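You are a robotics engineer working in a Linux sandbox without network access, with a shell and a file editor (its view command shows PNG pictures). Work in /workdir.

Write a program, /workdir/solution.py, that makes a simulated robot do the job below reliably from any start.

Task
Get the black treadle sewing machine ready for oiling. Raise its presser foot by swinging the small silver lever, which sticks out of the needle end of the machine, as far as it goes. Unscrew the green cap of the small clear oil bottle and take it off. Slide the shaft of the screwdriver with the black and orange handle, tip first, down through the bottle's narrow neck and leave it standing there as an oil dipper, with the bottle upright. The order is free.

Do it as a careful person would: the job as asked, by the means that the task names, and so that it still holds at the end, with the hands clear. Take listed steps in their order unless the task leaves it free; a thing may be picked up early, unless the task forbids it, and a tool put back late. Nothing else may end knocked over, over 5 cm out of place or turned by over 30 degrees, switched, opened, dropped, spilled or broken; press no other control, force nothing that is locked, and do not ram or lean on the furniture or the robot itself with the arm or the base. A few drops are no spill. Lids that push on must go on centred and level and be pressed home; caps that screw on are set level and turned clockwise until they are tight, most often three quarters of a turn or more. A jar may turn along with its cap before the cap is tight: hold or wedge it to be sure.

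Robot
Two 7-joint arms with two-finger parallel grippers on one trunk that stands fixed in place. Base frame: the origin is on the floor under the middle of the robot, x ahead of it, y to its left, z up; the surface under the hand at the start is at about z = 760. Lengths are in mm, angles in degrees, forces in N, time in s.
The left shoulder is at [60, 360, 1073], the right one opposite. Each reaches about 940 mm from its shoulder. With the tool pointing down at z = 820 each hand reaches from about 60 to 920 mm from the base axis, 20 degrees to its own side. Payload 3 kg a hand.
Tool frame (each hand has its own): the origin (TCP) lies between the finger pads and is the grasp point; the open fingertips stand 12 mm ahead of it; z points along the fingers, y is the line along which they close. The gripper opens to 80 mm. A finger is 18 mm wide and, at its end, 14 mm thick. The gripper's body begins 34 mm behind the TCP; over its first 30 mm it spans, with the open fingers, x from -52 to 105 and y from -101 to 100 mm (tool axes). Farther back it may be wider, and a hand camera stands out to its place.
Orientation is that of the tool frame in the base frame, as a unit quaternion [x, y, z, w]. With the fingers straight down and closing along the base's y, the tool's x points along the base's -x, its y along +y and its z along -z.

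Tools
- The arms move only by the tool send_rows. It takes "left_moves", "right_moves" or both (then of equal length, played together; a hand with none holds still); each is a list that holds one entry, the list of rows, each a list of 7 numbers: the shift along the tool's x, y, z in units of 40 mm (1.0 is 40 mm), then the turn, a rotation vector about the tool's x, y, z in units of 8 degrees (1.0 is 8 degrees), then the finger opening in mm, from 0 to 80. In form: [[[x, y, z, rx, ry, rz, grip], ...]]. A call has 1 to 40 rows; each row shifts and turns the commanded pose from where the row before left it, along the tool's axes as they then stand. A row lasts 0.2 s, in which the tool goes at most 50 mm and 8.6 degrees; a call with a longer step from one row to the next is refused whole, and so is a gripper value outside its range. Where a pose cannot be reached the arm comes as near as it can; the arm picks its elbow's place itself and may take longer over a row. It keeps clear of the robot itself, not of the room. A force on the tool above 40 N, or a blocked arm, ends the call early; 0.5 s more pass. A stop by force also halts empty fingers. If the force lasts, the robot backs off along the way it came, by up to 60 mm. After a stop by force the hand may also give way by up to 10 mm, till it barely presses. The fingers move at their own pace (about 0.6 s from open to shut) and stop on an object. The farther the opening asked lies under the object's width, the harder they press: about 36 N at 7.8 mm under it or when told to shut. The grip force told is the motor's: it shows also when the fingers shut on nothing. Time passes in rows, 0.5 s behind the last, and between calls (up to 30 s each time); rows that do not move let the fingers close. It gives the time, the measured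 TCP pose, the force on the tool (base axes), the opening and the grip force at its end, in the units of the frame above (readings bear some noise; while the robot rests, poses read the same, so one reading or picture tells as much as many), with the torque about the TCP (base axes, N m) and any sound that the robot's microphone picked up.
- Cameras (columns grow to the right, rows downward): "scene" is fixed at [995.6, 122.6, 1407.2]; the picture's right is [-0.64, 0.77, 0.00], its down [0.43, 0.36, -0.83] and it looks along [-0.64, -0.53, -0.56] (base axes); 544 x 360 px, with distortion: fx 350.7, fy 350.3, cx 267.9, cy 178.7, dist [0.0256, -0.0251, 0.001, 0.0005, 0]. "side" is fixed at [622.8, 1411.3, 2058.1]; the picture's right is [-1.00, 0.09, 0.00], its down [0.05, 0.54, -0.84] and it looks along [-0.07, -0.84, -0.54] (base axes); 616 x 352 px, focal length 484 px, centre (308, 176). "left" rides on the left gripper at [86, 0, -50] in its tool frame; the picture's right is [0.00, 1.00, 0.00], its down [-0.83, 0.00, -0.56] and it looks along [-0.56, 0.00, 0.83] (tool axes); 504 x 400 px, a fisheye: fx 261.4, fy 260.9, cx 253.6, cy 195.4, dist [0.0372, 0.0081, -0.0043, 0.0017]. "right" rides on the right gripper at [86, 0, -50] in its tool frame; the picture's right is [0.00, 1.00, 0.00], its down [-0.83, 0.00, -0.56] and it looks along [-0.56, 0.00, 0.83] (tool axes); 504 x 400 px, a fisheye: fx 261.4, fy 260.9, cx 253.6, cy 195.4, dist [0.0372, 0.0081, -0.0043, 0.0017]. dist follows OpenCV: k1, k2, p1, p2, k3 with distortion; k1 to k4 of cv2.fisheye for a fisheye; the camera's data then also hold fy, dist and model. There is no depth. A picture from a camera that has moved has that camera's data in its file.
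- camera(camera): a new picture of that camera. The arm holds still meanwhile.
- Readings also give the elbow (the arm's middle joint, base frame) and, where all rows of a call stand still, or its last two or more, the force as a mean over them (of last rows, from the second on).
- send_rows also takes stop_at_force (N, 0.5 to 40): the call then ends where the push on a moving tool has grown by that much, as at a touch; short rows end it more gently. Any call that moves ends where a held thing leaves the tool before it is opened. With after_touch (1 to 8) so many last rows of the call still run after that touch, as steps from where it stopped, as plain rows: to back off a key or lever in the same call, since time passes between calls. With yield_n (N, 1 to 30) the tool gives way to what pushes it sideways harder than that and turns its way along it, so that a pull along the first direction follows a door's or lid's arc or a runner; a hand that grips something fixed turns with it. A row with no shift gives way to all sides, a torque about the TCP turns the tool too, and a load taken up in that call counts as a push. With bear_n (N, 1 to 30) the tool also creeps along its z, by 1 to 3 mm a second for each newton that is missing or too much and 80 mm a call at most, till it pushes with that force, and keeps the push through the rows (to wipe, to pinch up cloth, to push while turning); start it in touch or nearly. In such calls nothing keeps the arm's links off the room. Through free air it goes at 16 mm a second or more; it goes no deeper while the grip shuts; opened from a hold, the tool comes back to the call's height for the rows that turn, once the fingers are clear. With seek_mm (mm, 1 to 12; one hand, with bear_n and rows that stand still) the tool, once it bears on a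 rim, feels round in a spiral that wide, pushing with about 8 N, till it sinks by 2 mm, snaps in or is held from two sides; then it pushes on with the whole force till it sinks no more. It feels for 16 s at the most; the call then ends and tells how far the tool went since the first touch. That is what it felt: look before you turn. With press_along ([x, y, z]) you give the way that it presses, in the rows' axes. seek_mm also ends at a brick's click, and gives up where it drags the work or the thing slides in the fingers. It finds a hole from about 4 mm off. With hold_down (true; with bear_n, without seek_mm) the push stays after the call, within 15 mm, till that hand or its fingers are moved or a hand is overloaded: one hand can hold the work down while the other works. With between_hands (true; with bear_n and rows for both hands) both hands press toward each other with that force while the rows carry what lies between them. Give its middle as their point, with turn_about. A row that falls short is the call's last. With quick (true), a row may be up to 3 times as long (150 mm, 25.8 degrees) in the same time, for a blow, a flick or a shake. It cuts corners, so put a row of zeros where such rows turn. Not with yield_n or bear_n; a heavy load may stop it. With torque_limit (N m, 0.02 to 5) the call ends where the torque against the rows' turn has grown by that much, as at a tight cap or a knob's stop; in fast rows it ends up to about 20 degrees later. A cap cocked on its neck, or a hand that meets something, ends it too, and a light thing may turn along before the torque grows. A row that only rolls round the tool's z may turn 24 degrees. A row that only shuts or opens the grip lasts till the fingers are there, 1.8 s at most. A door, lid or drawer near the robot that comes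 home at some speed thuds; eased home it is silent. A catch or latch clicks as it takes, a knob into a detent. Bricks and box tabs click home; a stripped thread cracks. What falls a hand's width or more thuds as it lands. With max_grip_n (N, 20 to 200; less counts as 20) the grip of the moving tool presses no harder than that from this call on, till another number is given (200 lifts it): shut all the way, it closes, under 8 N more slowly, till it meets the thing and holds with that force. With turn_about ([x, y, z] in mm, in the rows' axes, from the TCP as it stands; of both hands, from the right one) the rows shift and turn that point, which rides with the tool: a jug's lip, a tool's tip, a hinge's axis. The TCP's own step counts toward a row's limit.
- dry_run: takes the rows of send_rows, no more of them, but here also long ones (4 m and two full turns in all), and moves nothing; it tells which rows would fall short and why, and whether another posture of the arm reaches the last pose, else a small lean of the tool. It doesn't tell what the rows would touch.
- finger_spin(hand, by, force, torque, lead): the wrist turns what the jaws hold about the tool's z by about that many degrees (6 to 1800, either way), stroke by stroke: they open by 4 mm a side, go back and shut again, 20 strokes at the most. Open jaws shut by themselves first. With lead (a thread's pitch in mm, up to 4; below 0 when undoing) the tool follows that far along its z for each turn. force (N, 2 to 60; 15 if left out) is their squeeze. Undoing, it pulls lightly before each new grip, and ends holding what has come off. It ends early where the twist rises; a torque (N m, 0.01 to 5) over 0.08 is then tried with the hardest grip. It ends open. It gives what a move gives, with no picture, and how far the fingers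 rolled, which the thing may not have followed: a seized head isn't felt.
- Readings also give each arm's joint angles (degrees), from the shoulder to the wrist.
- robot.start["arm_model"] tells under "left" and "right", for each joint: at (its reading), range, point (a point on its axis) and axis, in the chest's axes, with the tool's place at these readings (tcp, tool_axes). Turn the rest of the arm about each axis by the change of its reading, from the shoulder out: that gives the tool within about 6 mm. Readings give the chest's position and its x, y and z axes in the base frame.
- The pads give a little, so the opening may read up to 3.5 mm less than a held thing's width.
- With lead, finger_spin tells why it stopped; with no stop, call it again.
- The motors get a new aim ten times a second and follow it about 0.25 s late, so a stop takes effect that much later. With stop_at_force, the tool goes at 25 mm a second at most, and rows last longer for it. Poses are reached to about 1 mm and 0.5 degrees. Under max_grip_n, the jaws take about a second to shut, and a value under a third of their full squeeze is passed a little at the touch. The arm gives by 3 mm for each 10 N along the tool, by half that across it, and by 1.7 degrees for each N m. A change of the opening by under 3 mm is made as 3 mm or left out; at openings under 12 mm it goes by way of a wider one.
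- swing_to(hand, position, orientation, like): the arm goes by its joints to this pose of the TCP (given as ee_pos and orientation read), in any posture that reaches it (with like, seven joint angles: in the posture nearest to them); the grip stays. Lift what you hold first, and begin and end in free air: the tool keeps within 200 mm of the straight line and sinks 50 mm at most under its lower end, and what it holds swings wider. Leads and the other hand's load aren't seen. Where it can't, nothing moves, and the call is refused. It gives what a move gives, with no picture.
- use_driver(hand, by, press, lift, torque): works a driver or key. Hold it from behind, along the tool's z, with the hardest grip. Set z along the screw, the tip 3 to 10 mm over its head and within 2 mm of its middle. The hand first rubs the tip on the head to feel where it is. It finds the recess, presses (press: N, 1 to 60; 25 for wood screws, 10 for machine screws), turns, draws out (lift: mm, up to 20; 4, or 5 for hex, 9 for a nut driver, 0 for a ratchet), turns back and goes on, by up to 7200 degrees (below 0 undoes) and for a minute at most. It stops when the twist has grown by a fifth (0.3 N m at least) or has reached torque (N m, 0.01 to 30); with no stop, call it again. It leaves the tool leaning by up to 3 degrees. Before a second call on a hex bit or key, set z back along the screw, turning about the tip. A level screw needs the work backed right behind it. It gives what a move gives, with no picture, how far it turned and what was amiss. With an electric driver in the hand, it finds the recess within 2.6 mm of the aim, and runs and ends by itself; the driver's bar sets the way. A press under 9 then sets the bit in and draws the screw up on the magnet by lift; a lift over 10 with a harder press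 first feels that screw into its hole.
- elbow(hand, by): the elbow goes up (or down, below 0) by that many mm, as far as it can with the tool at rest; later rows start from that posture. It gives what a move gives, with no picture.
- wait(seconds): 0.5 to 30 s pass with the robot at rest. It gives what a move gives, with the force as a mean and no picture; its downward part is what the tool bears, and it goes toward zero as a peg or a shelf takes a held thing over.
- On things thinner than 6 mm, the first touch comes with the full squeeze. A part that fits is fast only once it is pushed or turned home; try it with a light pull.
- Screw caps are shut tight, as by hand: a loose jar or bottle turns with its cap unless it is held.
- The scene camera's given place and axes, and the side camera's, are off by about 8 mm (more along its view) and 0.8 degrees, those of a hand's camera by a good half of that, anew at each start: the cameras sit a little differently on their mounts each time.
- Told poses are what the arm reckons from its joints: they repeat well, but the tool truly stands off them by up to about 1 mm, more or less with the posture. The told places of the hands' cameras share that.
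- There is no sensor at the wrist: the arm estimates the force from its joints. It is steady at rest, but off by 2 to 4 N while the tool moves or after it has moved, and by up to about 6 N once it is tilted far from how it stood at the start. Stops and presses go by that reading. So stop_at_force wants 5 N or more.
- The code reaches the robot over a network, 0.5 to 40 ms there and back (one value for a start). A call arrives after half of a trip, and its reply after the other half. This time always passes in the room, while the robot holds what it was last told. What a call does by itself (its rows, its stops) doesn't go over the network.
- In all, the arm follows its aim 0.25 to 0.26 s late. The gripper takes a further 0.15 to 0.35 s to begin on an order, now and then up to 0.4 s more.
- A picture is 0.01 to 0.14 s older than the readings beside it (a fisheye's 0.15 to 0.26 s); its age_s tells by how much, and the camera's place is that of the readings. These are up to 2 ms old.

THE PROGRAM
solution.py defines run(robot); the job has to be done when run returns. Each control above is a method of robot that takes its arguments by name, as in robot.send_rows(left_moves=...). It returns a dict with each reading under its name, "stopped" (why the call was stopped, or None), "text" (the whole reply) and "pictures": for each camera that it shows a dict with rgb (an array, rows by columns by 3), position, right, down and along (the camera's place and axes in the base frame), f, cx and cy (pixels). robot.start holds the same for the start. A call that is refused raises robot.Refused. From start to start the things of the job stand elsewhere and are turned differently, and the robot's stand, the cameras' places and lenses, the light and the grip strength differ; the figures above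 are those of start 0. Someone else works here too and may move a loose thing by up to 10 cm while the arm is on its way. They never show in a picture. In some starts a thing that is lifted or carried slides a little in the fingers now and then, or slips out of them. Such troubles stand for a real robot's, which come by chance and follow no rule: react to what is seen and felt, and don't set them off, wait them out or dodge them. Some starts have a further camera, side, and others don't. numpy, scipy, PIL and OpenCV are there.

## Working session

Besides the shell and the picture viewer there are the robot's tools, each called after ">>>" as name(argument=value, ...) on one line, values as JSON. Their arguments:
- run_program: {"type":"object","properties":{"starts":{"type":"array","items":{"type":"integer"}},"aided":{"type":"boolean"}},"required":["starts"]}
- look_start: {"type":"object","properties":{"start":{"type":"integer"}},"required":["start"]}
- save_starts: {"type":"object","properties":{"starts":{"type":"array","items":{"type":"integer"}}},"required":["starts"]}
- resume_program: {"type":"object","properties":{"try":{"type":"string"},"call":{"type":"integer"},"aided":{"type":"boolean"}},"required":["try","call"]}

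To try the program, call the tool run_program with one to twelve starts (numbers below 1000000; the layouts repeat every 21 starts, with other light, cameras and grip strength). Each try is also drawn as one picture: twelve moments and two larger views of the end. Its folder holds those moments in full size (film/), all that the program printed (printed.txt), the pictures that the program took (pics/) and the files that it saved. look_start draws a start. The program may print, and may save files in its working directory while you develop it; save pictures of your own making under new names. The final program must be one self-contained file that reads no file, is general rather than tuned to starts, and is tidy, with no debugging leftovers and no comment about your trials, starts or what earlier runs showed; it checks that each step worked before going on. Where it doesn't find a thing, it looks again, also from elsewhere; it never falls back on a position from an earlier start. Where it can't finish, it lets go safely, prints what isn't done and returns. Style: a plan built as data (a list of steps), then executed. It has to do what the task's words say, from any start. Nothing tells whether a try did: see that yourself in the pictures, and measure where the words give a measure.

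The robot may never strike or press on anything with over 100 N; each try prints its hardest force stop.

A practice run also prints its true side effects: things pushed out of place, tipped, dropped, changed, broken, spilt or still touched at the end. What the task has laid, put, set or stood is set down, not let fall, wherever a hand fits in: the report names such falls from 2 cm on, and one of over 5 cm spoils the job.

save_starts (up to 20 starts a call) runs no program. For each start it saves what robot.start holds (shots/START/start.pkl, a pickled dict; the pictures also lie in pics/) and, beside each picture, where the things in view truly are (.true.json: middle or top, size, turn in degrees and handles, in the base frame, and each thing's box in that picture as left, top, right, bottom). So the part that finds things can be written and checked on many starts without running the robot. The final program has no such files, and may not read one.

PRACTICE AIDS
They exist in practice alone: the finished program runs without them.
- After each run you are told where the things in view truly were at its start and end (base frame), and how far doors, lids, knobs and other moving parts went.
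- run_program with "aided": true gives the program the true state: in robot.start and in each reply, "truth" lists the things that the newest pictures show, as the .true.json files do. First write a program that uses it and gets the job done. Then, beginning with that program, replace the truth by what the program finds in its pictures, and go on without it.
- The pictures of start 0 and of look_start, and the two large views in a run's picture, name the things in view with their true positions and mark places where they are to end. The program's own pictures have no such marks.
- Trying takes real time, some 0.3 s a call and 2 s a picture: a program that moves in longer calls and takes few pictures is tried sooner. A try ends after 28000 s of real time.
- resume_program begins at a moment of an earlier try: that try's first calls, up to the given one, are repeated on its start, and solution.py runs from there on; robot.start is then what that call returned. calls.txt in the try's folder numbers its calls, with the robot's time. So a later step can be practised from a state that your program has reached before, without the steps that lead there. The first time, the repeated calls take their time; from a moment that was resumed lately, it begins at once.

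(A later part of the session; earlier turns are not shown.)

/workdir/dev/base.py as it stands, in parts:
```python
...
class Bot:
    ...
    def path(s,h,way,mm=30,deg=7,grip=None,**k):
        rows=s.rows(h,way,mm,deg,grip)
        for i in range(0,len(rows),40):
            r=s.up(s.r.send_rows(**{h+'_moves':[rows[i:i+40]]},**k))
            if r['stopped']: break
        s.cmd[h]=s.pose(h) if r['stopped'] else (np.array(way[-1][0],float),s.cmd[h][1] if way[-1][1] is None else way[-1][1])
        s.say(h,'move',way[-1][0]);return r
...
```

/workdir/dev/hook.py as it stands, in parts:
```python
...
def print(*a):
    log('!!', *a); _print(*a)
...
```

>>> run_program(starts=[56,57,58,59,60,61,62,65,66,67,68,69], aided=false)

```text
start 56: the program ran to its end; ended at 481 s after 292 calls; force stops 1, the hardest at 40 N; side effects: none; picture: runs/025_start56/film.png
truly, at the start (base frame, mm): treadle machine foot lever middle [815.0, -148.0, 885.0], turned to 0.0 degrees (shut 0.0, open 50.0); hair oil bottle middle [596.0, -302.0, 835.0], turned 119.0 degrees; cross screwdriver middle [715.0, 55.0, 775.0], turned 2.0 degrees; thread cop middle [609.0, -468.0, 921.0], turned -90.0 degrees; hair oil cap middle [596.0, -302.0, 908.0], turned 119.0 degrees; thread cop middle [654.0, -446.0, 921.0], turned -90.0 degrees; thread cop middle [651.0, -496.0, 921.0], turned -90.0 degrees; thread cop middle [610.0, -463.0, 876.0], turned -90.0 degrees; thread cop middle [658.0, -448.0, 876.0], turned -90.0 degrees; tall plastic jar middle [638.0, -470.0, 887.0], turned -90.0 degrees; thread cop middle [647.0, -497.0, 876.0], turned -90.0 degrees; thread cop middle [611.0, -459.0, 831.0], turned -90.0 degrees; thread cop middle [661.0, -452.0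, 831.0], turned -90.0 degrees; thread cop middle [642.0, -498.0, 831.0], turned -90.0 degrees; thread cop middle [613.0, -455.0, 786.0], turned -90.0 degrees; thread cop middle [663.0, -455.0, 786.0], turned -90.0 degrees
truly, at the end (base frame, mm): treadle machine foot lever middle [823.0, -148.0, 847.0], turned to 50.0 degrees (shut 0.0, open 50.0); hair oil bottle middle [596.0, -302.0, 835.0], turned 118.0 degrees; cross screwdriver middle [592.0, -300.0, 909.0], turned 151.0 degrees; thread cop middle [609.0, -468.0, 921.0], turned -90.0 degrees
truly, parts that move: treadle machine foot lever turns from 0 (shut) to 50 (open) degrees: 0 at the start, 0 to 50 on the way, 50 at the end; treadle machine needle bar slides from 0 (shut) to 28 (open) mm: 0 at the start, 0 to 0 on the way, 0 at the end; treadle machine presser foot slides from 0 (shut) to 12 (open) mm: 0 at the start, 0 to 11.5 on the way, 11.5 at the end; treadle machine stitch dial turns from 0 (shut) to 140 (open) degrees: 0 at the start, 0 to 0 on the way, 0 at the end; treadle machine hand wheel turns from 0 (shut) to 360 (open) degrees: 0 at the start, 0 to 0 on the way, 0 at the end
lay the cap down: the cap slipped out of the right hand
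stand the screwdriver in the bottle: the screwdriver did not go into the neck
stand the screwdriver in the bottle: the bottle did not seem to be where it was
stand the screwdriver in the bottle: the bottle did not seem to be where it was
put the screwdriver down again: the screwdriver slipped out of the right hand
stand the screwdriver in the bottle: the screwdriver slipped out of the left hand
pick up the screwdriver: the screwdriver slipped out of the left hand
The machine is ready for oiling.

start 57: the program ran to its end; ended at 410 s after 302 calls; force stops 0; side effects: screwdriver on the floor; picture: runs/025_start57/film.png
truly, at the start (base frame, mm): treadle machine foot lever middle [765.0, 102.0, 885.0], turned to 0.0 degrees (shut 0.0, open 50.0); hair oil bottle middle [582.0, -56.0, 835.0], turned -176.0 degrees; cross screwdriver middle [679.0, 310.0, 775.0], turned 12.0 degrees; thread cop middle [559.0, -218.0, 921.0], turned -90.0 degrees; thread cop middle [604.0, -196.0, 921.0], turned -90.0 degrees; thread cop middle [601.0, -246.0, 921.0], turned -90.0 degrees; thread cop middle [560.0, -213.0, 876.0], turned -90.0 degrees; thread cop middle [597.0, -247.0, 876.0], turned -90.0 degrees; thread cop middle [608.0, -198.0, 876.0], turned -90.0 degrees; hair oil cap middle [582.0, -56.0, 908.0], turned -176.0 degrees; tall plastic jar middle [588.0, -220.0, 887.0], turned -90.0 degrees; thread cop middle [561.0, -209.0, 831.0], turned -90.0 degrees; thread cop middle [592.0, -248.0, 831.0], turned -90.0 degrees; thread cop middle [611.0, -202.0, 831.0], turned -90.0 degrees; treadle machine hand wheel middle [795.0, -251.0, 919.0], turned to 0.0 degrees (shut 0.0, open 360.0); thread cop middle [563.0, -205.0, 786.0], turned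 -90.0 degrees
truly, at the end (base frame, mm): treadle machine foot lever middle [773.0, 102.0, 847.0], turned to 50.0 degrees (shut 0.0, open 50.0); hair oil bottle middle [582.0, -58.0, 835.0], turned 97.0 degrees; cross screwdriver middle [-635.0, -109.0, 15.0], turned -128.0 degrees
truly, parts that move: treadle machine foot lever turns from 0 (shut) to 50 (open) degrees: 0 at the start, 0 to 50 on the way, 50 at the end; treadle machine hand wheel turns from 0 (shut) to 360 (open) degrees: 0 at the start, 0 to 0 on the way, 0 at the end; treadle machine needle bar slides from 0 (shut) to 28 (open) mm: 0 at the start, 0 to 0 on the way, 0 at the end; treadle machine presser foot slides from 0 (shut) to 12 (open) mm: 0 at the start, 0 to 11.5 on the way, 11.5 at the end; treadle machine stitch dial turns from 0 (shut) to 140 (open) degrees: 0 at the start, 0 to 0 on the way, 0 at the end
pick up the screwdriver: the screwdriver slipped out of the left hand
pick up the screwdriver: the screwdriver slipped out of the left hand
pick up the screwdriver: the screwdriver slipped out of the left hand
stand the screwdriver in the bottle: the screwdriver slipped out of the left hand
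find the screwdriver: the screwdriver is not to be seen
find the screwdriver: the screwdriver is not to be seen
find the screwdriver: the screwdriver is not to be seen
Not done: find the screwdriver; pick up the screwdriver; stand the screwdriver in the bottle

start 58: the program ran to its end; ended at 192 s after 115 calls; force stops 0; side effects: none; picture: runs/025_start58/film.png
truly, at the start (base frame, mm): treadle machine foot lever middle [815.0, -148.0, 885.0], turned to 0.0 degrees (shut 0.0, open 50.0); hair oil bottle middle [655.0, -216.0, 835.0], turned 41.0 degrees; cross screwdriver middle [727.0, -55.0, 775.0], turned 134.0 degrees; thread cop middle [609.0, -468.0, 921.0], turned -90.0 degrees; thread cop middle [654.0, -446.0, 921.0], turned -90.0 degrees; thread cop middle [651.0, -496.0, 921.0], turned -90.0 degrees; thread cop middle [610.0, -463.0, 876.0], turned -90.0 degrees; hair oil cap middle [655.0, -216.0, 908.0], turned 41.0 degrees; thread cop middle [658.0, -448.0, 876.0], turned -90.0 degrees; tall plastic jar middle [638.0, -470.0, 887.0], turned -90.0 degrees; thread cop middle [647.0, -497.0, 876.0], turned -90.0 degrees; thread cop middle [611.0, -459.0, 831.0], turned -90.0 degrees; thread cop middle [661.0, -452.0, 831.0], turned -90.0 degrees; thread cop middle [642.0, -498.0, 831.0], turned -90.0 degrees; thread cop middle [613.0, -455.0, 786.0], turned -90.0 degrees; thread cop middle [663.0, -455.0, 786.0], turned -90.0 degrees
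truly, at the end (base frame, mm): treadle machine foot lever middle [823.0, -148.0, 847.0], turned to 50.0 degrees (shut 0.0, open 50.0); hair oil bottle middle [655.0, -216.0, 835.0], turned 40.0 degrees; cross screwdriver middle [656.0, -209.0, 909.0], turned 80.0 degrees; thread cop middle [609.0, -468.0, 921.0], turned -90.0 degrees
truly, parts that move: treadle machine foot lever turns from 0 (shut) to 50 (open) degrees: 0 at the start, 0 to 50 on the way, 50 at the end; treadle machine needle bar slides from 0 (shut) to 28 (open) mm: 0 at the start, 0 to 0 on the way, 0 at the end; treadle machine presser foot slides from 0 (shut) to 12 (open) mm: 0 at the start, 0 to 11.5 on the way, 11.5 at the end; treadle machine stitch dial turns from 0 (shut) to 140 (open) degrees: 0 at the start, 0 to 0 on the way, 0 at the end; treadle machine hand wheel turns from 0 (shut) to 360 (open) degrees: 0 at the start, 0 to 0 on the way, 0 at the end
pick up the screwdriver: the screwdriver is not where it was
The machine is ready for oiling.

start 59: the program ran to its end; ended at 182 s after 110 calls; force stops 0; side effects: none; picture: runs/025_start59/film.png
truly, at the start (base frame, mm): treadle machine foot lever middle [766.0, 202.0, 885.0], turned to 0.0 degrees (shut 0.0, open 50.0); hair oil bottle middle [645.0, 174.0, 835.0], turned -143.0 degrees; cross screwdriver middle [687.0, 323.0, 775.0], turned 25.0 degrees; thread cop middle [559.0, -118.0, 921.0], turned -90.0 degrees; thread cop middle [604.0, -96.0, 921.0], turned -90.0 degrees; thread cop middle [601.0, -146.0, 921.0], turned -90.0 degrees; thread cop middle [560.0, -113.0, 876.0], turned -90.0 degrees; thread cop middle [608.0, -98.0, 876.0], turned -90.0 degrees; tall plastic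 jar middle [588.0, -120.0, 887.0], turned -90.0 degrees; thread cop middle [597.0, -147.0, 876.0], turned -90.0 degrees; hair oil cap middle [645.0, 174.0, 908.0], turned -143.0 degrees; thread cop middle [561.0, -109.0, 831.0], turned -90.0 degrees; thread cop middle [611.0, -102.0, 831.0], turned -90.0 degrees; thread cop middle [592.0, -148.0, 831.0], turned -90.0 degrees
truly, at the end (base frame, mm): treadle machine foot lever middle [773.0, 202.0, 847.0], turned to 50.0 degrees (shut 0.0, open 50.0); hair oil bottle middle [645.0, 173.0, 835.0], turned -144.0 degrees; cross screwdriver middle [642.0, 176.0, 909.0], turned 157.0 degrees
truly, parts that move: treadle machine foot lever turns from 0 (shut) to 50 (open) degrees: 0 at the start, 0 to 50 on the way, 50 at the end; treadle machine needle bar slides from 0 (shut) to 28 (open) mm: 0 at the start, 0 to 0 on the way, 0 at the end; treadle machine presser foot slides from 0 (shut) to 12 (open) mm: 0 at the start, 0 to 11.5 on the way, 11.5 at the end; treadle machine stitch dial turns from 0 (shut) to 140 (open) degrees: 0 at the start, 0 to 0 on the way, 0 at the end; treadle machine hand wheel turns from 0 (shut) to 360 (open) degrees: 0 at the start, 0 to 0 on the way, 0 at the end
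The machine is ready for oiling.

start 60: the program ran to its end; ended at 188 s after 111 calls; force stops 0; side effects: none; picture: runs/025_start60/film.png
truly, at the start (base frame, mm): treadle machine foot lever middle [815.0, -148.0, 885.0], turned to 0.0 degrees (shut 0.0, open 50.0); hair oil bottle middle [700.0, -252.0, 835.0], turned -19.0 degrees; cross screwdriver middle [730.0, -60.0, 775.0], turned -32.0 degrees; thread cop middle [609.0, -468.0, 921.0], turned -90.0 degrees; thread cop middle [654.0, -446.0, 921.0], turned -90.0 degrees; thread cop middle [651.0, -496.0, 921.0], turned -90.0 degrees; thread cop middle [610.0, -463.0, 876.0], turned -90.0 degrees; hair oil cap middle [700.0, -252.0, 908.0], turned -19.0 degrees; thread cop middle [658.0, -448.0, 876.0], turned -90.0 degrees; tall plastic jar middle [638.0, -470.0, 887.0], turned -90.0 degrees; thread cop middle [647.0, -497.0, 876.0], turned -90.0 degrees; thread cop middle [611.0, -459.0, 831.0], turned -90.0 degrees; thread cop middle [661.0, -452.0, 831.0], turned -90.0 degrees; thread cop middle [642.0, -498.0, 831.0], turned -90.0 degrees; thread cop middle [613.0, -455.0, 786.0], turned -90.0 degrees
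truly, at the end (base frame, mm): treadle machine foot lever middle [823.0, -148.0, 847.0], turned to 50.0 degrees (shut 0.0, open 50.0); hair oil bottle middle [700.0, -252.0, 835.0], turned -19.0 degrees; cross screwdriver middle [697.0, -249.0, 909.0], turned 145.0 degrees; yellow leggings middle [614.0, 870.0, 1415.0], its own corners [[505.0, 893.0, 849.0], [790.0, 830.0, 931.0], [900.0, 811.0, 1507.0], [323.0, 950.0, 1331.0]], 5% lying open; thread cop middle [609.0, -468.0, 921.0], turned -90.0 degrees
truly, parts that move: treadle machine foot lever turns from 0 (shut) to 50 (open) degrees: 0 at the start, 0 to 50 on the way, 50 at the end; treadle machine needle bar slides from 0 (shut) to 28 (open) mm: 0 at the start, 0 to 0 on the way, 0 at the end; treadle machine presser foot slides from 0 (shut) to 12 (open) mm: 0 at the start, 0 to 11.5 on the way, 11.5 at the end; treadle machine stitch dial turns from 0 (shut) to 140 (open) degrees: 0 at the start, 0 to 0 on the way, 0 at the end; treadle machine hand wheel turns from 0 (shut) to 360 (open) degrees: 0 at the start, 0 to 0 on the way, 0 at the end
The machine is ready for oiling.

start 61: the program ran to its end; ended at 263 s after 150 calls; force stops 0; side effects: none; picture: runs/025_start61/film.png
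truly, at the start (base frame, mm): treadle machine foot lever middle [815.0, -148.0, 885.0], turned to 0.0 degrees (shut 0.0, open 50.0); hair oil bottle middle [673.0, -13.0, 835.0], turned -122.0 degrees; cross screwdriver middle [600.0, 0.0, 775.0], turned -90.0 degrees; thread cop middle [609.0, -468.0, 921.0], turned -90.0 degrees; thread cop middle [654.0, -446.0, 921.0], turned -90.0 degrees; thread cop middle [610.0, -463.0, 876.0], turned -90.0 degrees; hair oil cap middle [673.0, -13.0, 908.0], turned -122.0 degrees; thread cop middle [650.0, -496.0, 921.0], turned -90.0 degrees; thread cop middle [658.0, -448.0, 876.0], turned -90.0 degrees; tall plastic jar middle [638.0, -470.0, 887.0], turned -90.0 degrees; thread cop middle [646.0, -498.0, 876.0], turned -90.0 degrees; thread cop middle [611.0, -459.0, 831.0], turned -90.0 degrees; thread cop middle [661.0, -452.0, 831.0], turned -90.0 degrees; thread cop middle [642.0, -498.0, 831.0], turned -90.0 degrees
truly, at the end (base frame, mm): treadle machine foot lever middle [823.0, -148.0, 847.0], turned to 50.0 degrees (shut 0.0, open 50.0); hair oil bottle middle [672.0, -13.0, 835.0], turned -122.0 degrees; cross screwdriver middle [670.0, -17.0, 909.0], turned -111.0 degrees; yellow leggings middle [614.0, 870.0, 1415.0], its own corners [[505.0, 893.0, 849.0], [790.0, 830.0, 931.0], [900.0, 811.0, 1507.0], [323.0, 950.0, 1331.0]], 5% lying open; thread cop middle [609.0, -468.0, 921.0], turned -90.0 degrees; thread cop middle [650.0, -496.0, 921.0], turned -90.0 degrees; thread cop middle [654.0, -446.0, 921.0], turned -90.0 degrees; thread cop middle [610.0, -463.0, 876.0], turned -90.0 degrees
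truly, parts that move: treadle machine foot lever turns from 0 (shut) to 50 (open) degrees: 0 at the start, 0 to 50 on the way, 50 at the end; treadle machine needle bar slides from 0 (shut) to 28 (open) mm: 0 at the start, 0 to 0 on the way, 0 at the end; treadle machine presser foot slides from 0 (shut) to 12 (open) mm: 0 at the start, 0 to 11.5 on the way, 11.5 at the end; treadle machine stitch dial turns from 0 (shut) to 140 (open) degrees: 0 at the start, 0 to 0 on the way, 0 at the end; treadle machine hand wheel turns from 0 (shut) to 360 (open) degrees: 0 at the start, 0 to 0 on the way, 0 at the end
pick up the screwdriver: the screwdriver did not seem to be where it was
The machine is ready for oiling.

start 62: the program ran to its end; ended at 186 s after 108 calls; force stops 0; side effects: none; picture: runs/025_start62/film.png
truly, at the start (base frame, mm): treadle machine foot lever middle [815.0, 252.0, 885.0], turned to 0.0 degrees (shut 0.0, open 50.0); hair oil bottle middle [615.0, 189.0, 835.0], turned 166.0 degrees; cross screwdriver middle [706.0, 401.0, 775.0], turned 141.0 degrees; thread cop middle [651.0, -96.0, 921.0], turned -90.0 degrees; thread cop middle [654.0, -46.0, 921.0], turned -90.0 degrees; thread cop middle [609.0, -68.0, 921.0], turned -90.0 degrees; thread cop middle [647.0, -97.0, 876.0], turned -90.0 degrees; thread cop middle [658.0, -48.0, 876.0], turned -90.0 degrees; thread cop middle [610.0, -63.0, 876.0], turned -90.0 degrees; tall plastic jar middle [638.0, -70.0, 887.0], turned -90.0 degrees; treadle machine hand wheel middle [845.0, -101.0, 919.0], turned to 0.0 degrees (shut 0.0, open 360.0); thread cop middle [642.0, -98.0, 831.0], turned -90.0 degrees; thread cop middle [661.0, -52.0, 831.0], turned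 -90.0 degrees; thread cop middle [611.0, -59.0, 831.0], turned -90.0 degrees; treadle machine stitch dial middle [802.0, -25.0, 839.0], turned to 0.0 degrees (shut 0.0, open 140.0); thread cop middle [638.0, -99.0, 786.0], turned -90.0 degrees
truly, at the end (base frame, mm): treadle machine foot lever middle [823.0, 252.0, 847.0], turned to 50.0 degrees (shut 0.0, open 50.0); hair oil bottle middle [615.0, 189.0, 835.0], turned 166.0 degrees; cross screwdriver middle [613.0, 191.0, 909.0], turned 171.0 degrees
truly, parts that move: treadle machine foot lever turns from 0 (shut) to 50 (open) degrees: 0 at the start, 0 to 50 on the way, 50 at the end; treadle machine hand wheel turns from 0 (shut) to 360 (open) degrees: 0 at the start, 0 to 0 on the way, 0 at the end; treadle machine stitch dial turns from 0 (shut) to 140 (open) degrees: 0 at the start, 0 to 0 on the way, 0 at the end; treadle machine needle bar slides from 0 (shut) to 28 (open) mm: 0 at the start, 0 to 0 on the way, 0 at the end; treadle machine presser foot slides from 0 (shut) to 12 (open) mm: 0 at the start, 0 to 11.5 on the way, 11.5 at the end
The machine is ready for oiling.

start 65: the program ran to its end; ended at 175 s after 110 calls; force stops 0; side effects: none; picture: runs/025_start65/film.png
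truly, at the start (base frame, mm): treadle machine foot lever middle [815.0, -148.0, 885.0], turned to 0.0 degrees (shut 0.0, open 50.0); hair oil bottle middle [666.0, -186.0, 835.0], turned 40.0 degrees; cross screwdriver middle [726.0, 14.0, 775.0], turned 89.0 degrees; hair oil cap middle [666.0, -186.0, 908.0], turned 40.0 degrees; thread cop middle [609.0, -468.0, 921.0], turned -90.0 degrees; thread cop middle [654.0, -446.0, 921.0], turned -90.0 degrees; thread cop middle [651.0, -496.0, 921.0], turned -90.0 degrees; thread cop middle [610.0, -463.0, 876.0], turned -90.0 degrees; thread cop middle [658.0, -448.0, 876.0], turned -90.0 degrees; tall plastic jar middle [638.0, -470.0, 887.0], turned -90.0 degrees; thread cop middle [647.0, -497.0, 876.0], turned -90.0 degrees
truly, at the end (base frame, mm): treadle machine foot lever middle [823.0, -148.0, 847.0], turned to 50.0 degrees (shut 0.0, open 50.0); hair oil bottle middle [666.0, -187.0, 835.0], turned 39.0 degrees; cross screwdriver middle [668.0, -180.0, 910.0], turned 71.0 degrees; yellow leggings middle [614.0, 870.0, 1415.0], its own corners [[505.0, 893.0, 849.0], [790.0, 830.0, 931.0], [900.0, 811.0, 1507.0], [323.0, 950.0, 1331.0]], 5% lying open; thread cop middle [609.0, -468.0, 921.0], turned -90.0 degrees; thread cop middle [651.0, -496.0, 921.0], turned -90.0 degrees; thread cop middle [654.0, -446.0, 921.0], turned -90.0 degrees; thread cop middle [610.0, -463.0, 876.0], turned -90.0 degrees
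truly, parts that move: treadle machine foot lever turns from 0 (shut) to 50 (open) degrees: 0 at the start, 0 to 50 on the way, 50 at the end; treadle machine needle bar slides from 0 (shut) to 28 (open) mm: 0 at the start, 0 to 0 on the way, 0 at the end; treadle machine presser foot slides from 0 (shut) to 12 (open) mm: 0 at the start, 0 to 11.5 on the way, 11.5 at the end; treadle machine stitch dial turns from 0 (shut) to 140 (open) degrees: 0 at the start, 0 to 0 on the way, 0 at the end
The machine is ready for oiling.

start 66: the program ran to its end; ended at 321 s after 185 calls; force stops 0; side effects: none; picture: runs/025_start66/film.png
truly, at the start (base frame, mm): treadle machine foot lever middle [815.0, -148.0, 885.0], turned to 0.0 degrees (shut 0.0, open 50.0); hair oil bottle middle [694.0, -85.0, 835.0], turned -161.0 degrees; cross screwdriver middle [634.0, 27.0, 775.0], turned -156.0 degrees; thread cop middle [654.0, -446.0, 921.0], turned -90.0 degrees; thread cop middle [609.0, -468.0, 921.0], turned -90.0 degrees; thread cop middle [650.0, -496.0, 921.0], turned -90.0 degrees; thread cop middle [658.0, -448.0, 876.0], turned -90.0 degrees; thread cop middle [610.0, -463.0, 876.0], turned -90.0 degrees; hair oil cap middle [694.0, -85.0, 908.0], turned -161.0 degrees; tall plastic jar middle [638.0, -470.0, 887.0], turned -90.0 degrees; thread cop middle [646.0, -498.0, 876.0], turned -90.0 degrees; thread cop middle [611.0, -459.0, 831.0], turned -90.0 degrees; thread cop middle [661.0, -452.0, 831.0], turned -90.0 degrees; treadle machine needle bar middle [830.0, -185.0, 881.0], slid to 0.0 (shut 0.0, open 28.0); thread cop middle [642.0, -498.0, 831.0], turned -90.0 degrees; thread cop middle [613.0, -455.0, 786.0], turned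 -90.0 degrees
truly, at the end (base frame, mm): treadle machine foot lever middle [823.0, -148.0, 847.0], turned to 50.0 degrees (shut 0.0, open 50.0); hair oil bottle middle [706.0, -71.0, 835.0], turned -162.0 degrees; cross screwdriver middle [708.0, -70.0, 909.0], turned 56.0 degrees; thread cop middle [609.0, -468.0, 921.0], turned -90.0 degrees
truly, parts that move: treadle machine foot lever turns from 0 (shut) to 50 (open) degrees: 0 at the start, 0 to 50 on the way, 50 at the end; treadle machine needle bar slides from 0 (shut) to 28 (open) mm: 0 at the start, 0 to 0 on the way, 0 at the end; treadle machine stitch dial turns from 0 (shut) to 140 (open) degrees: 0 at the start, 0 to 0 on the way, 0 at the end; treadle machine presser foot slides from 0 (shut) to 12 (open) mm: 0 at the start, 0 to 11.5 on the way, 11.5 at the end; treadle machine hand wheel turns from 0 (shut) to 360 (open) degrees: 0 at the start, 0 to 0 on the way, 0 at the end
pick up the screwdriver: the screwdriver did not seem to be where it was
pick up the screwdriver: the screwdriver did not seem to be where it was
The machine is ready for oiling.

start 67: the program ran to its end; ended at 187 s after 107 calls; force stops 0; side effects: none; picture: runs/025_start67/film.png
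truly, at the start (base frame, mm): treadle machine foot lever middle [684.0, -399.0, 885.0], turned to 0.0 degrees (shut 0.0, open 50.0); hair oil bottle middle [503.0, -406.0, 835.0], turned -47.0 degrees; cross screwdriver middle [670.0, -179.0, 775.0], turned -86.0 degrees; thread cop middle [360.0, -495.0, 921.0], turned -135.0 degrees; thread cop middle [312.0, -478.0, 921.0], turned -135.0 degrees; thread cop middle [322.0, -528.0, 921.0], turned -135.0 degrees; thread cop middle [360.0, -499.0, 876.0], turned -135.0 degrees; thread cop middle [316.0, -476.0, 876.0], turned -135.0 degrees; thread cop middle [318.0, -526.0, 876.0], turned -135.0 degrees; tall plastic jar middle [331.0, -500.0, 887.0], turned -135.0 degrees; hair oil cap middle [503.0, -406.0, 908.0], turned -47.0 degrees; treadle machine hand wheel middle [455.0, -669.0, 919.0], turned to 0.0 degrees (shut 0.0, open 360.0); thread cop middle [320.0, -474.0, 831.0], turned -135.0 degrees; thread cop middle [360.0, -504.0, 831.0], turned -135.0 degrees; thread cop middle [314.0, -524.0, 831.0], turned -135.0 degrees; treadle machine stitch dial middle [479.0, -585.0, 839.0], turned to 0.0 degrees (shut 0.0, open 140.0)
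truly, at the end (base frame, mm): treadle machine foot lever middle [689.0, -404.0, 847.0], turned to 50.0 degrees (shut 0.0, open 50.0); hair oil bottle middle [503.0, -406.0, 835.0], turned -48.0 degrees; cross screwdriver middle [500.0, -404.0, 909.0], turned 173.0 degrees; thread cop middle [322.0, -528.0, 921.0], turned -135.0 degrees; thread cop middle [312.0, -478.0, 921.0], turned -135.0 degrees; thread cop middle [360.0, -495.0, 921.0], turned -135.0 degrees; thread cop middle [318.0, -526.0, 876.0], turned -135.0 degrees; treadle machine hand wheel middle [455.0, -669.0, 919.0], turned to 0.0 degrees (shut 0.0, open 360.0); thread cop middle [316.0, -476.0, 876.0], turned -135.0 degrees; tall plastic jar middle [331.0, -500.0, 887.0], turned -135.0 degrees; thread cop middle [360.0, -499.0, 876.0], turned -135.0 degrees; thread cop middle [314.0, -524.0, 831.0], turned -135.0 degrees; thread cop middle [360.0, -504.0, 831.0], turned -135.0 degrees; thread cop middle [320.0, -474.0, 831.0], turned -135.0 degrees
truly, parts that move: treadle machine foot lever turns from 0 (shut) to 50 (open) degrees: 0 at the start, 0 to 50 on the way, 50 at the end; treadle machine hand wheel turns from 0 (shut) to 360 (open) degrees: 0 at the start, 0 to 0 on the way, 0 at the end; treadle machine stitch dial turns from 0 (shut) to 140 (open) degrees: 0 at the start, 0 to 0 on the way, 0 at the end; treadle machine needle bar slides from 0 (shut) to 28 (open) mm: 0 at the start, 0 to 0 on the way, 0 at the end; treadle machine presser foot slides from 0 (shut) to 12 (open) mm: 0 at the start, 0 to 11.5 on the way, 11.5 at the end
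The machine is ready for oiling.

start 68: the program ran to its end; ended at 197 s after 119 calls; force stops 0; side effects: none; picture: runs/025_start68/film.png
truly, at the start (base frame, mm): treadle machine foot lever middle [858.0, 224.0, 885.0], turned to 0.0 degrees (shut 0.0, open 50.0); hair oil bottle middle [738.0, 50.0, 835.0], turned -48.0 degrees; cross screwdriver middle [663.0, 172.0, 775.0], turned 38.0 degrees; hair oil cap middle [738.0, 50.0, 908.0], turned -48.0 degrees
truly, at the end (base frame, mm): treadle machine foot lever middle [863.0, 229.0, 847.0], turned to 50.0 degrees (shut 0.0, open 50.0); hair oil bottle middle [737.0, 51.0, 835.0], turned -47.0 degrees; cross screwdriver middle [731.0, 52.0, 910.0], turned 176.0 degrees; yellow leggings middle [-4.0, 801.0, 1415.0], its own corners [[-98.0, 741.0, 849.0], [148.0, 898.0, 931.0], [240.0, 963.0, 1507.0], [-267.0, 653.0, 1331.0]], 5% lying open
truly, parts that move: treadle machine foot lever turns from 0 (shut) to 50 (open) degrees: 0 at the start, 0 to 50 on the way, 50 at the end; treadle machine needle bar slides from 0 (shut) to 28 (open) mm: 0 at the start, 0 to 0 on the way, 0 at the end; treadle machine presser foot slides from 0 (shut) to 12 (open) mm: 0 at the start, 0 to 11.5 on the way, 11.5 at the end; treadle machine stitch dial turns from 0 (shut) to 140 (open) degrees: 0 at the start, 0 to 0 on the way, 0 at the end
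pick up the screwdriver: the screwdriver did not seem to be where it was
The machine is ready for oiling.

start 69: the program ran to its end; ended at 309 s after 192 calls; force stops 0; side effects: none; picture: runs/025_start69/film.png
truly, at the start (base frame, mm): treadle machine foot lever middle [815.0, -248.0, 885.0], turned to 0.0 degrees (shut 0.0, open 50.0); hair oil bottle middle [682.0, -416.0, 835.0], turned -112.0 degrees; cross screwdriver middle [731.0, -113.0, 775.0], turned -149.0 degrees; thread cop middle [609.0, -568.0, 921.0], turned -90.0 degrees; thread cop middle [654.0, -546.0, 921.0], turned -90.0 degrees; thread cop middle [650.0, -596.0, 921.0], turned -90.0 degrees; thread cop middle [610.0, -563.0, 876.0], turned -90.0 degrees; hair oil cap middle [682.0, -416.0, 908.0], turned -112.0 degrees; tall plastic jar middle [638.0, -570.0, 887.0], turned -90.0 degrees; thread cop middle [658.0, -548.0, 876.0], turned -90.0 degrees; thread cop middle [646.0, -598.0, 876.0], turned -90.0 degrees; thread cop middle [611.0, -559.0, 831.0], turned -90.0 degrees; thread cop middle [642.0, -598.0, 831.0], turned -90.0 degrees; thread cop middle [661.0, -552.0, 831.0], turned -90.0 degrees
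truly, at the end (base frame, mm): treadle machine foot lever middle [823.0, -248.0, 847.0], turned to 50.0 degrees (shut 0.0, open 50.0); hair oil bottle middle [685.0, -422.0, 835.0], turned -96.0 degrees; cross screwdriver middle [682.0, -419.0, 909.0], turned 116.0 degrees; yellow leggings middle [614.0, 770.0, 1415.0], its own corners [[505.0, 793.0, 849.0], [790.0, 730.0, 931.0], [900.0, 711.0, 1507.0], [323.0, 850.0, 1331.0]], 5% lying open; thread cop middle [609.0, -568.0, 921.0], turned -90.0 degrees; thread cop middle [650.0, -596.0, 921.0], turned -90.0 degrees; thread cop middle [610.0, -563.0, 876.0], turned -90.0 degrees; thread cop middle [654.0, -546.0, 921.0], turned -90.0 degrees
truly, parts that move: treadle machine foot lever turns from 0 (shut) to 50 (open) degrees: 0 at the start, 0 to 50 on the way, 50 at the end; treadle machine needle bar slides from 0 (shut) to 28 (open) mm: 0 at the start, 0 to 0 on the way, 0 at the end; treadle machine presser foot slides from 0 (shut) to 12 (open) mm: 0 at the start, 0 to 11.5 on the way, 11.5 at the end; treadle machine stitch dial turns from 0 (shut) to 140 (open) degrees: 0 at the start, 0 to 0 on the way, 0 at the end; treadle machine hand wheel turns from 0 (shut) to 360 (open) degrees: 0 at the start, 0 to 0 on the way, 0 at the end
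pick up the screwdriver: the screwdriver did not seem to be where it was
stand the screwdriver in the bottle: the screwdriver slipped out of the right hand
The machine is ready for oiling.
```

View /workdir/runs/025_start57/film.png

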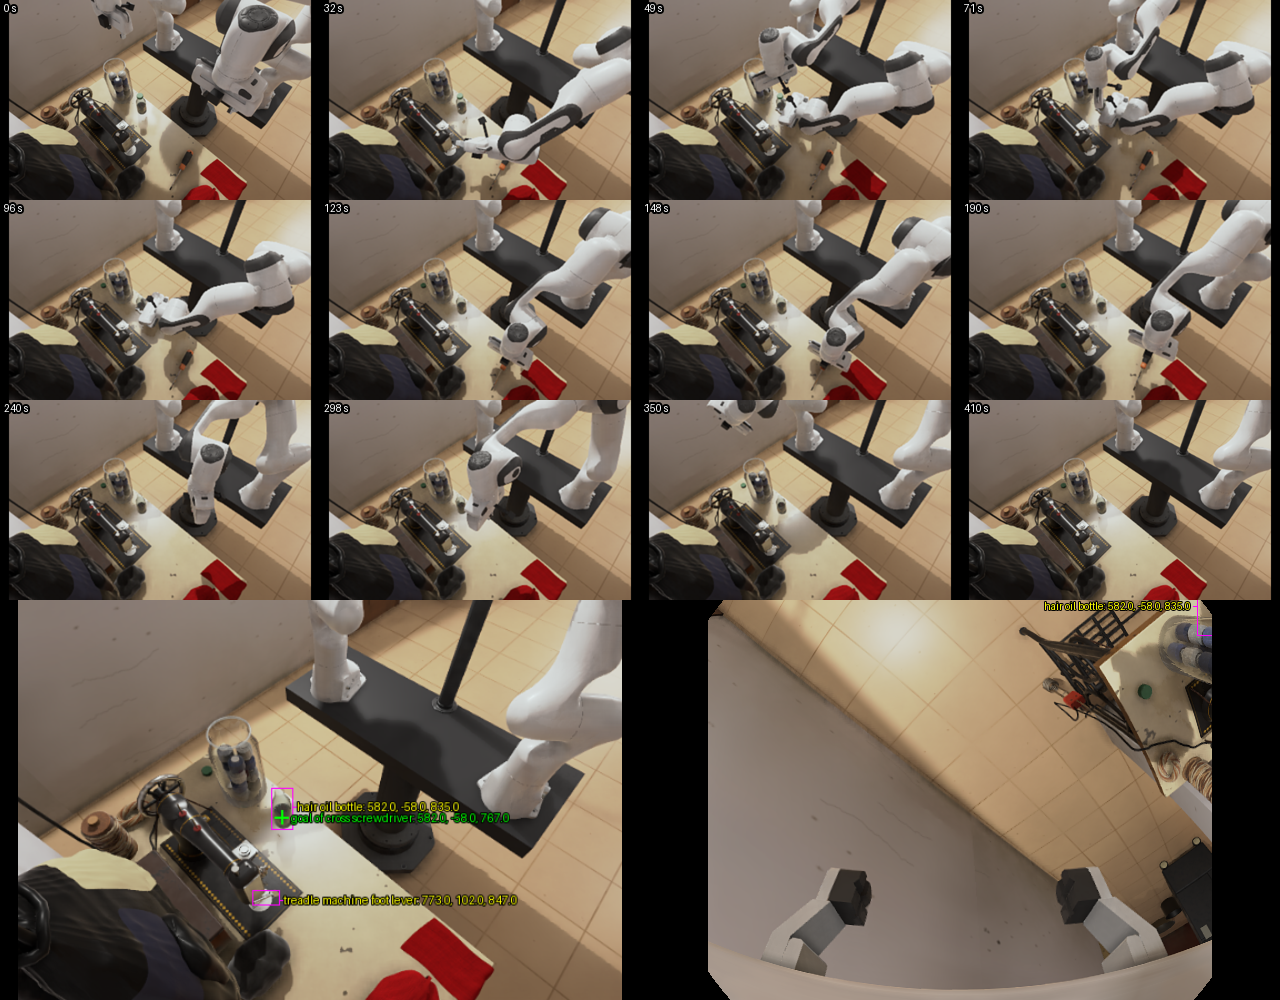

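View /workdir/runs/025_start56/film.png

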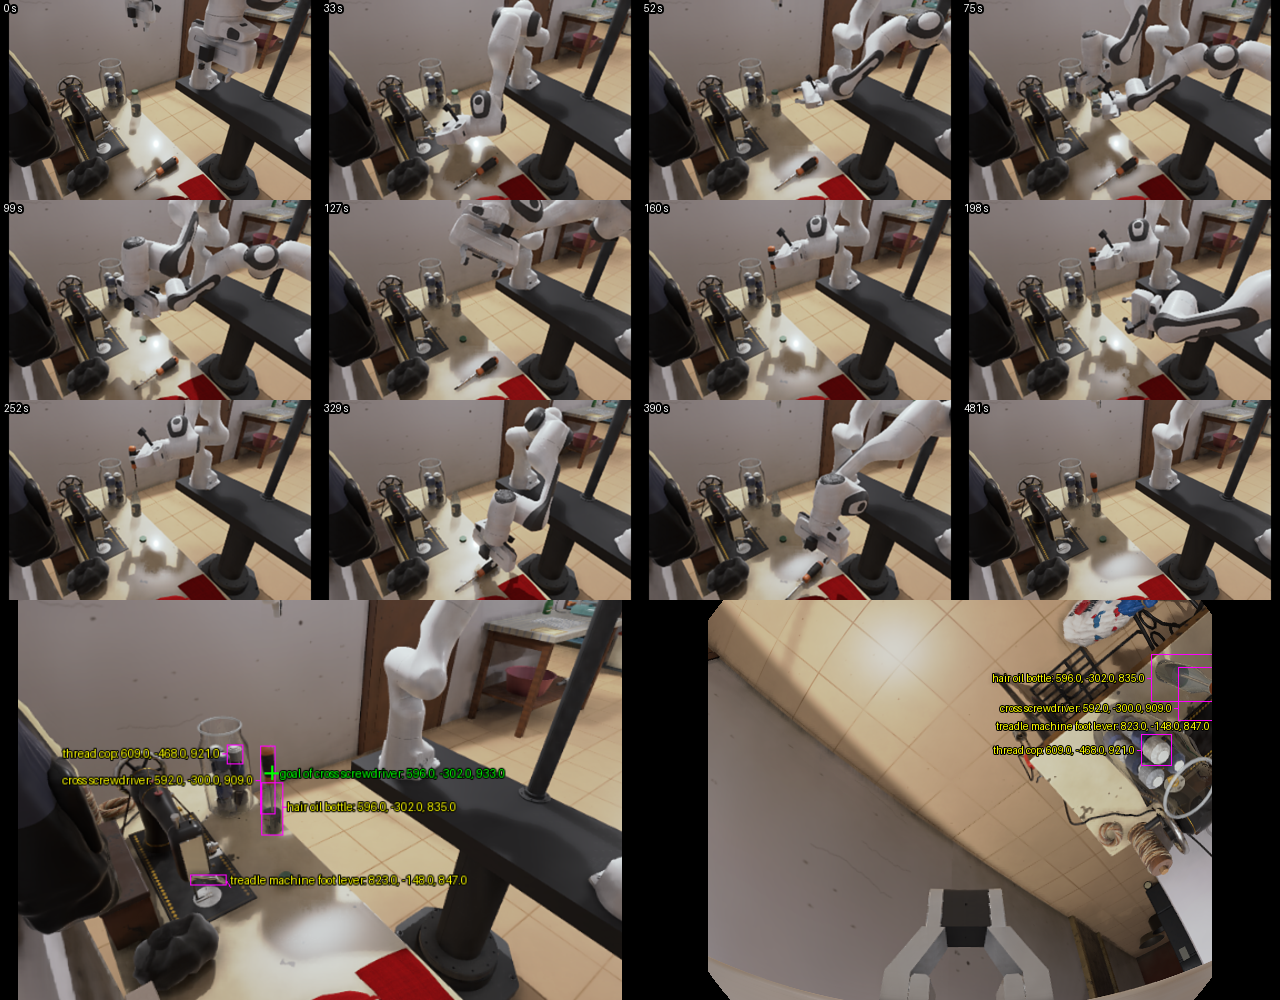

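```bash
cd /workdir; ls runs/025_start57 runs/025_start57/pics | head -80; sed -n '85,250p' runs/025_start57/calls.txt | cut -c1-200
```

```text
runs/025_start57:
calls.txt
film
film.png
pics
printed.txt
solution.py

runs/025_start57/pics:
000_left.json
000_left.png
000_right.json
000_right.png
000_scene.json
000_scene.png
000_side.json
000_side.png
002_left.json
002_left.png
004_right.json
004_right.png
010_left.json
010_left.png
023_left.json
023_left.png
027_left.json
027_left.png
037_right.json
037_right.png
079_left.json
079_left.png
082_left.json
082_left.png
084_left.json
084_left.png
087_left.json
087_left.png
091_left.json
091_left.png
095_left.json
095_left.png
101_left.json
101_left.png
106_left.json
106_left.png
108_left.json
108_left.png
110_left.json
110_left.png
115_left.json
115_left.png
118_left.json
118_left.png
123_left.json
123_left.png
128_left.json
128_left.png
132_left.json
132_left.png
134_left.json
134_left.png
136_left.json
136_left.png
141_left.json
141_left.png
144_left.json
144_left.png
148_left.json
148_left.png
154_left.json
154_left.png
157_left.json
157_left.png
159_left.json
159_left.png
161_left.json
161_left.png
166_left.json
166_left.png
169_left.json
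85 133.9 s wait
86 133.9 s camera
87 134.9 s wait
88 134.9 s camera
89 135.9 s wait
90 135.9 s camera
91 139.4 s swing_to
92 141.1 s send_rows
93 142.1 s wait
94 142.1 s camera
95 143.6 s send_rows
96 144.6 s wait
97 144.6 s camera
98 146.5 s send_rows
99 147.8 s send_rows
100 148.8 s wait
101 148.8 s camera
102 150.3 s send_rows
103 152.9 s send_rows
104 154.4 s swing_to
105 155.4 s wait
106 155.4 s camera
107 158.1 s swing_to
108 159.1 s wait
109 159.1 s camera
110 160.1 s wait
111 160.1 s camera
112 161.1 s wait
113 161.1 s camera
114 164.5 s swing_to
115 166.0 s send_rows
116 167.0 s wait
117 167.0 s camera
118 168.5 s send_rows
119 169.5 s wait
120 169.5 s camera
121 171.5 s send_rows
122 173.3 s send_rows
123 174.3 s wait
124 174.3 s camera
125 175.6 s send_rows
126 178.0 s send_rows
127 179.5 s swing_to
128 180.5 s wait
129 180.5 s camera
130 183.4 s swing_to
131 184.4 s wait
132 184.4 s camera
133 185.4 s wait
134 185.4 s camera
135 186.4 s wait
136 186.4 s camera
137 189.9 s swing_to
138 191.6 s send_rows
139 192.6 s wait
140 192.6 s camera
141 194.1 s send_rows
142 195.1 s wait
143 195.1 s camera
144 197.0 s send_rows
145 198.8 s send_rows
146 199.8 s wait
147 199.8 s camera
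148 201.1 s send_rows
149 211.1 s send_rows
150 214.3 s swing_to
151 215.3 s wait
152 215.3 s camera
153 219.0 s swing_to
154 220.8 s swing_to
155 221.8 s wait
156 221.8 s camera
157 224.9 s swing_to
158 226.5 s swing_to
159 227.5 s wait
160 227.5 s camera
161 229.9 s swing_to
162 231.2 s swing_to
163 232.2 s wait
164 232.2 s camera
165 235.0 s swing_to
166 236.4 s swing_to
167 237.4 s wait
168 237.4 s camera
169 240.2 s swing_to
170 241.8 s swing_to
171 243.5 s swing_to
172 245.1 s swing_to
173 246.1 s wait
174 246.1 s camera
175 249.1 s swing_to
176 250.1 s wait
177 250.1 s camera
178 253.0 s swing_to
179 254.5 s swing_to
180 256.0 s swing_to
181 257.0 s wait
182 257.0 s camera
183 260.8 s swing_to
184 262.3 s swing_to
185 263.3 s wait
186 263.3 s camera
187 265.9 s swing_to
188 267.6 s swing_to
189 269.3 s swing_to
190 271.0 s swing_to
191 272.0 s wait
192 272.1 s camera
193 275.1 s swing_to
194 276.8 s swing_to
195 277.8 s wait
196 277.8 s camera
197 280.9 s swing_to
198 282.4 s swing_to
199 284.0 s swing_to
200 284.8 s swing_to
201 285.8 s wait
202 285.8 s camera
203 288.1 s swing_to
204 289.6 s swing_to
205 290.4 s swing_to
206 291.4 s wait
207 291.4 s camera
208 292.4 s wait
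209 292.4 s camera
210 293.5 s wait
211 293.5 s camera
212 296.5 s swing_to
213 297.7 s swing_to
214 298.7 s wait
215 298.7 s camera
216 302.3 s swing_to
217 303.8 s swing_to
218 305.4 s swing_to
219 306.4 s wait
220 306.4 s camera
221 309.1 s swing_to
222 310.7 s swing_to
223 311.7 s wait
224 311.7 s camera
225 314.2 s swing_to
226 315.9 s swing_to
227 316.9 s wait
228 316.9 s camera
229 319.7 s swing_to
230 321.2 s swing_to
231 322.2 s wait
232 322.2 s camera
233 325.6 s swing_to
234 327.4 s swing_to
235 329.2 s swing_to
236 331.1 s swing_to
237 332.0 s swing_to
238 333.0 s wait
239 333.0 s camera
240 334.5 s swing_to
241 335.6 s swing_to
242 336.4 s swing_to
243 337.4 s wait
244 337.4 s camera
245 338.4 s wait
246 338.4 s camera
247 339.4 s wait
248 339.4 s camera
249 340.6 s swing_to
250 342.2 s swing_to
```

```bash
cd /workdir; sed -n '62,90p' runs/025_start57/calls.txt | tr '\n' ';'; echo; ls runs/025_start57/film; python3 - <<'E'
from PIL import Image, ImageDraw
import glob
names=['082','084','087','091','095','101','106','118','123','128','141','144','148','154']
import os
fs=sorted(glob.glob('/workdir/runs/025_start57/pics/*_left.png'))
print([os.path.basename(f)[:3] for f in fs])
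E
cat runs/025_start57/pics/101_left.json
```

```text
62 108.1 s wait;63 108.1 s camera;64 109.1 s wait;65 109.1 s camera;66 110.1 s wait;67 110.1 s camera;68 113.8 s swing_to;69 114.8 s wait;70 114.8 s camera;71 116.3 s send_rows;72 117.3 s wait;73 117.3 s camera;74 119.2 s send_rows;75 121.0 s send_rows;76 122.0 s wait;77 122.0 s camera;78 123.3 s send_rows;79 125.8 s send_rows;80 127.3 s swing_to;81 128.3 s wait;82 128.3 s camera;83 131.4 s swing_to;84 132.9 s swing_to;85 133.9 s wait;86 133.9 s camera;87 134.9 s wait;88 134.9 s camera;89 135.9 s wait;90 135.9 s camera;
00_0s.png
01_32s.png
02_49s.png
03_71s.png
04_96s.png
05_123s.png
06_148s.png
07_190s.png
08_240s.png
09_298s.png
10_350s.png
11_410s.png
['000', '002', '010', '023', '027', '079', '082', '084', '087', '091', '095', '101', '106', '108', '110', '115', '118', '123', '128', '132', '134', '136', '141', '144', '148', '154', '157', '159', '161', '166', '169', '173', '180', '184', '189', '193', '197', '204', '207', '213', '217', '224', '228', '235', '240', '242', '244', '249', '254', '258', '263', '267', '275', '280', '282', '284']
{"position": [444.8, 195.6, 1039.0], "right": [0.3451, 0.9385, 0.0028], "down": [0.6635, -0.2461, 0.7066], "along": [0.6638, -0.2421, -0.7076], "f": 261.4, "cx": 253.6, "cy": 195.4, "fy": 260.9, "dist": [0.0372, 0.0081, -0.0043, 0.0017], "model": "fisheye", "age_s": 0.169}
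```

```bash
cd /workdir; python3 - <<'E'
from PIL import Image, ImageDraw
names=['091','095','101','118','123','128','144','148','154','169','173','180']
W=Image.new('RGB',(504*3,400*4))
for i,n in enumerate(names):
    im=Image.open(f'runs/025_start57/pics/{n}_left.png').convert('RGB'); ImageDraw.Draw(im).text((5,5),n,fill='yellow')
    W.paste(im,((i%3)*504,(i//3)*400))
W.save('dev/v57.png')
E
```

```text
(no output)
```

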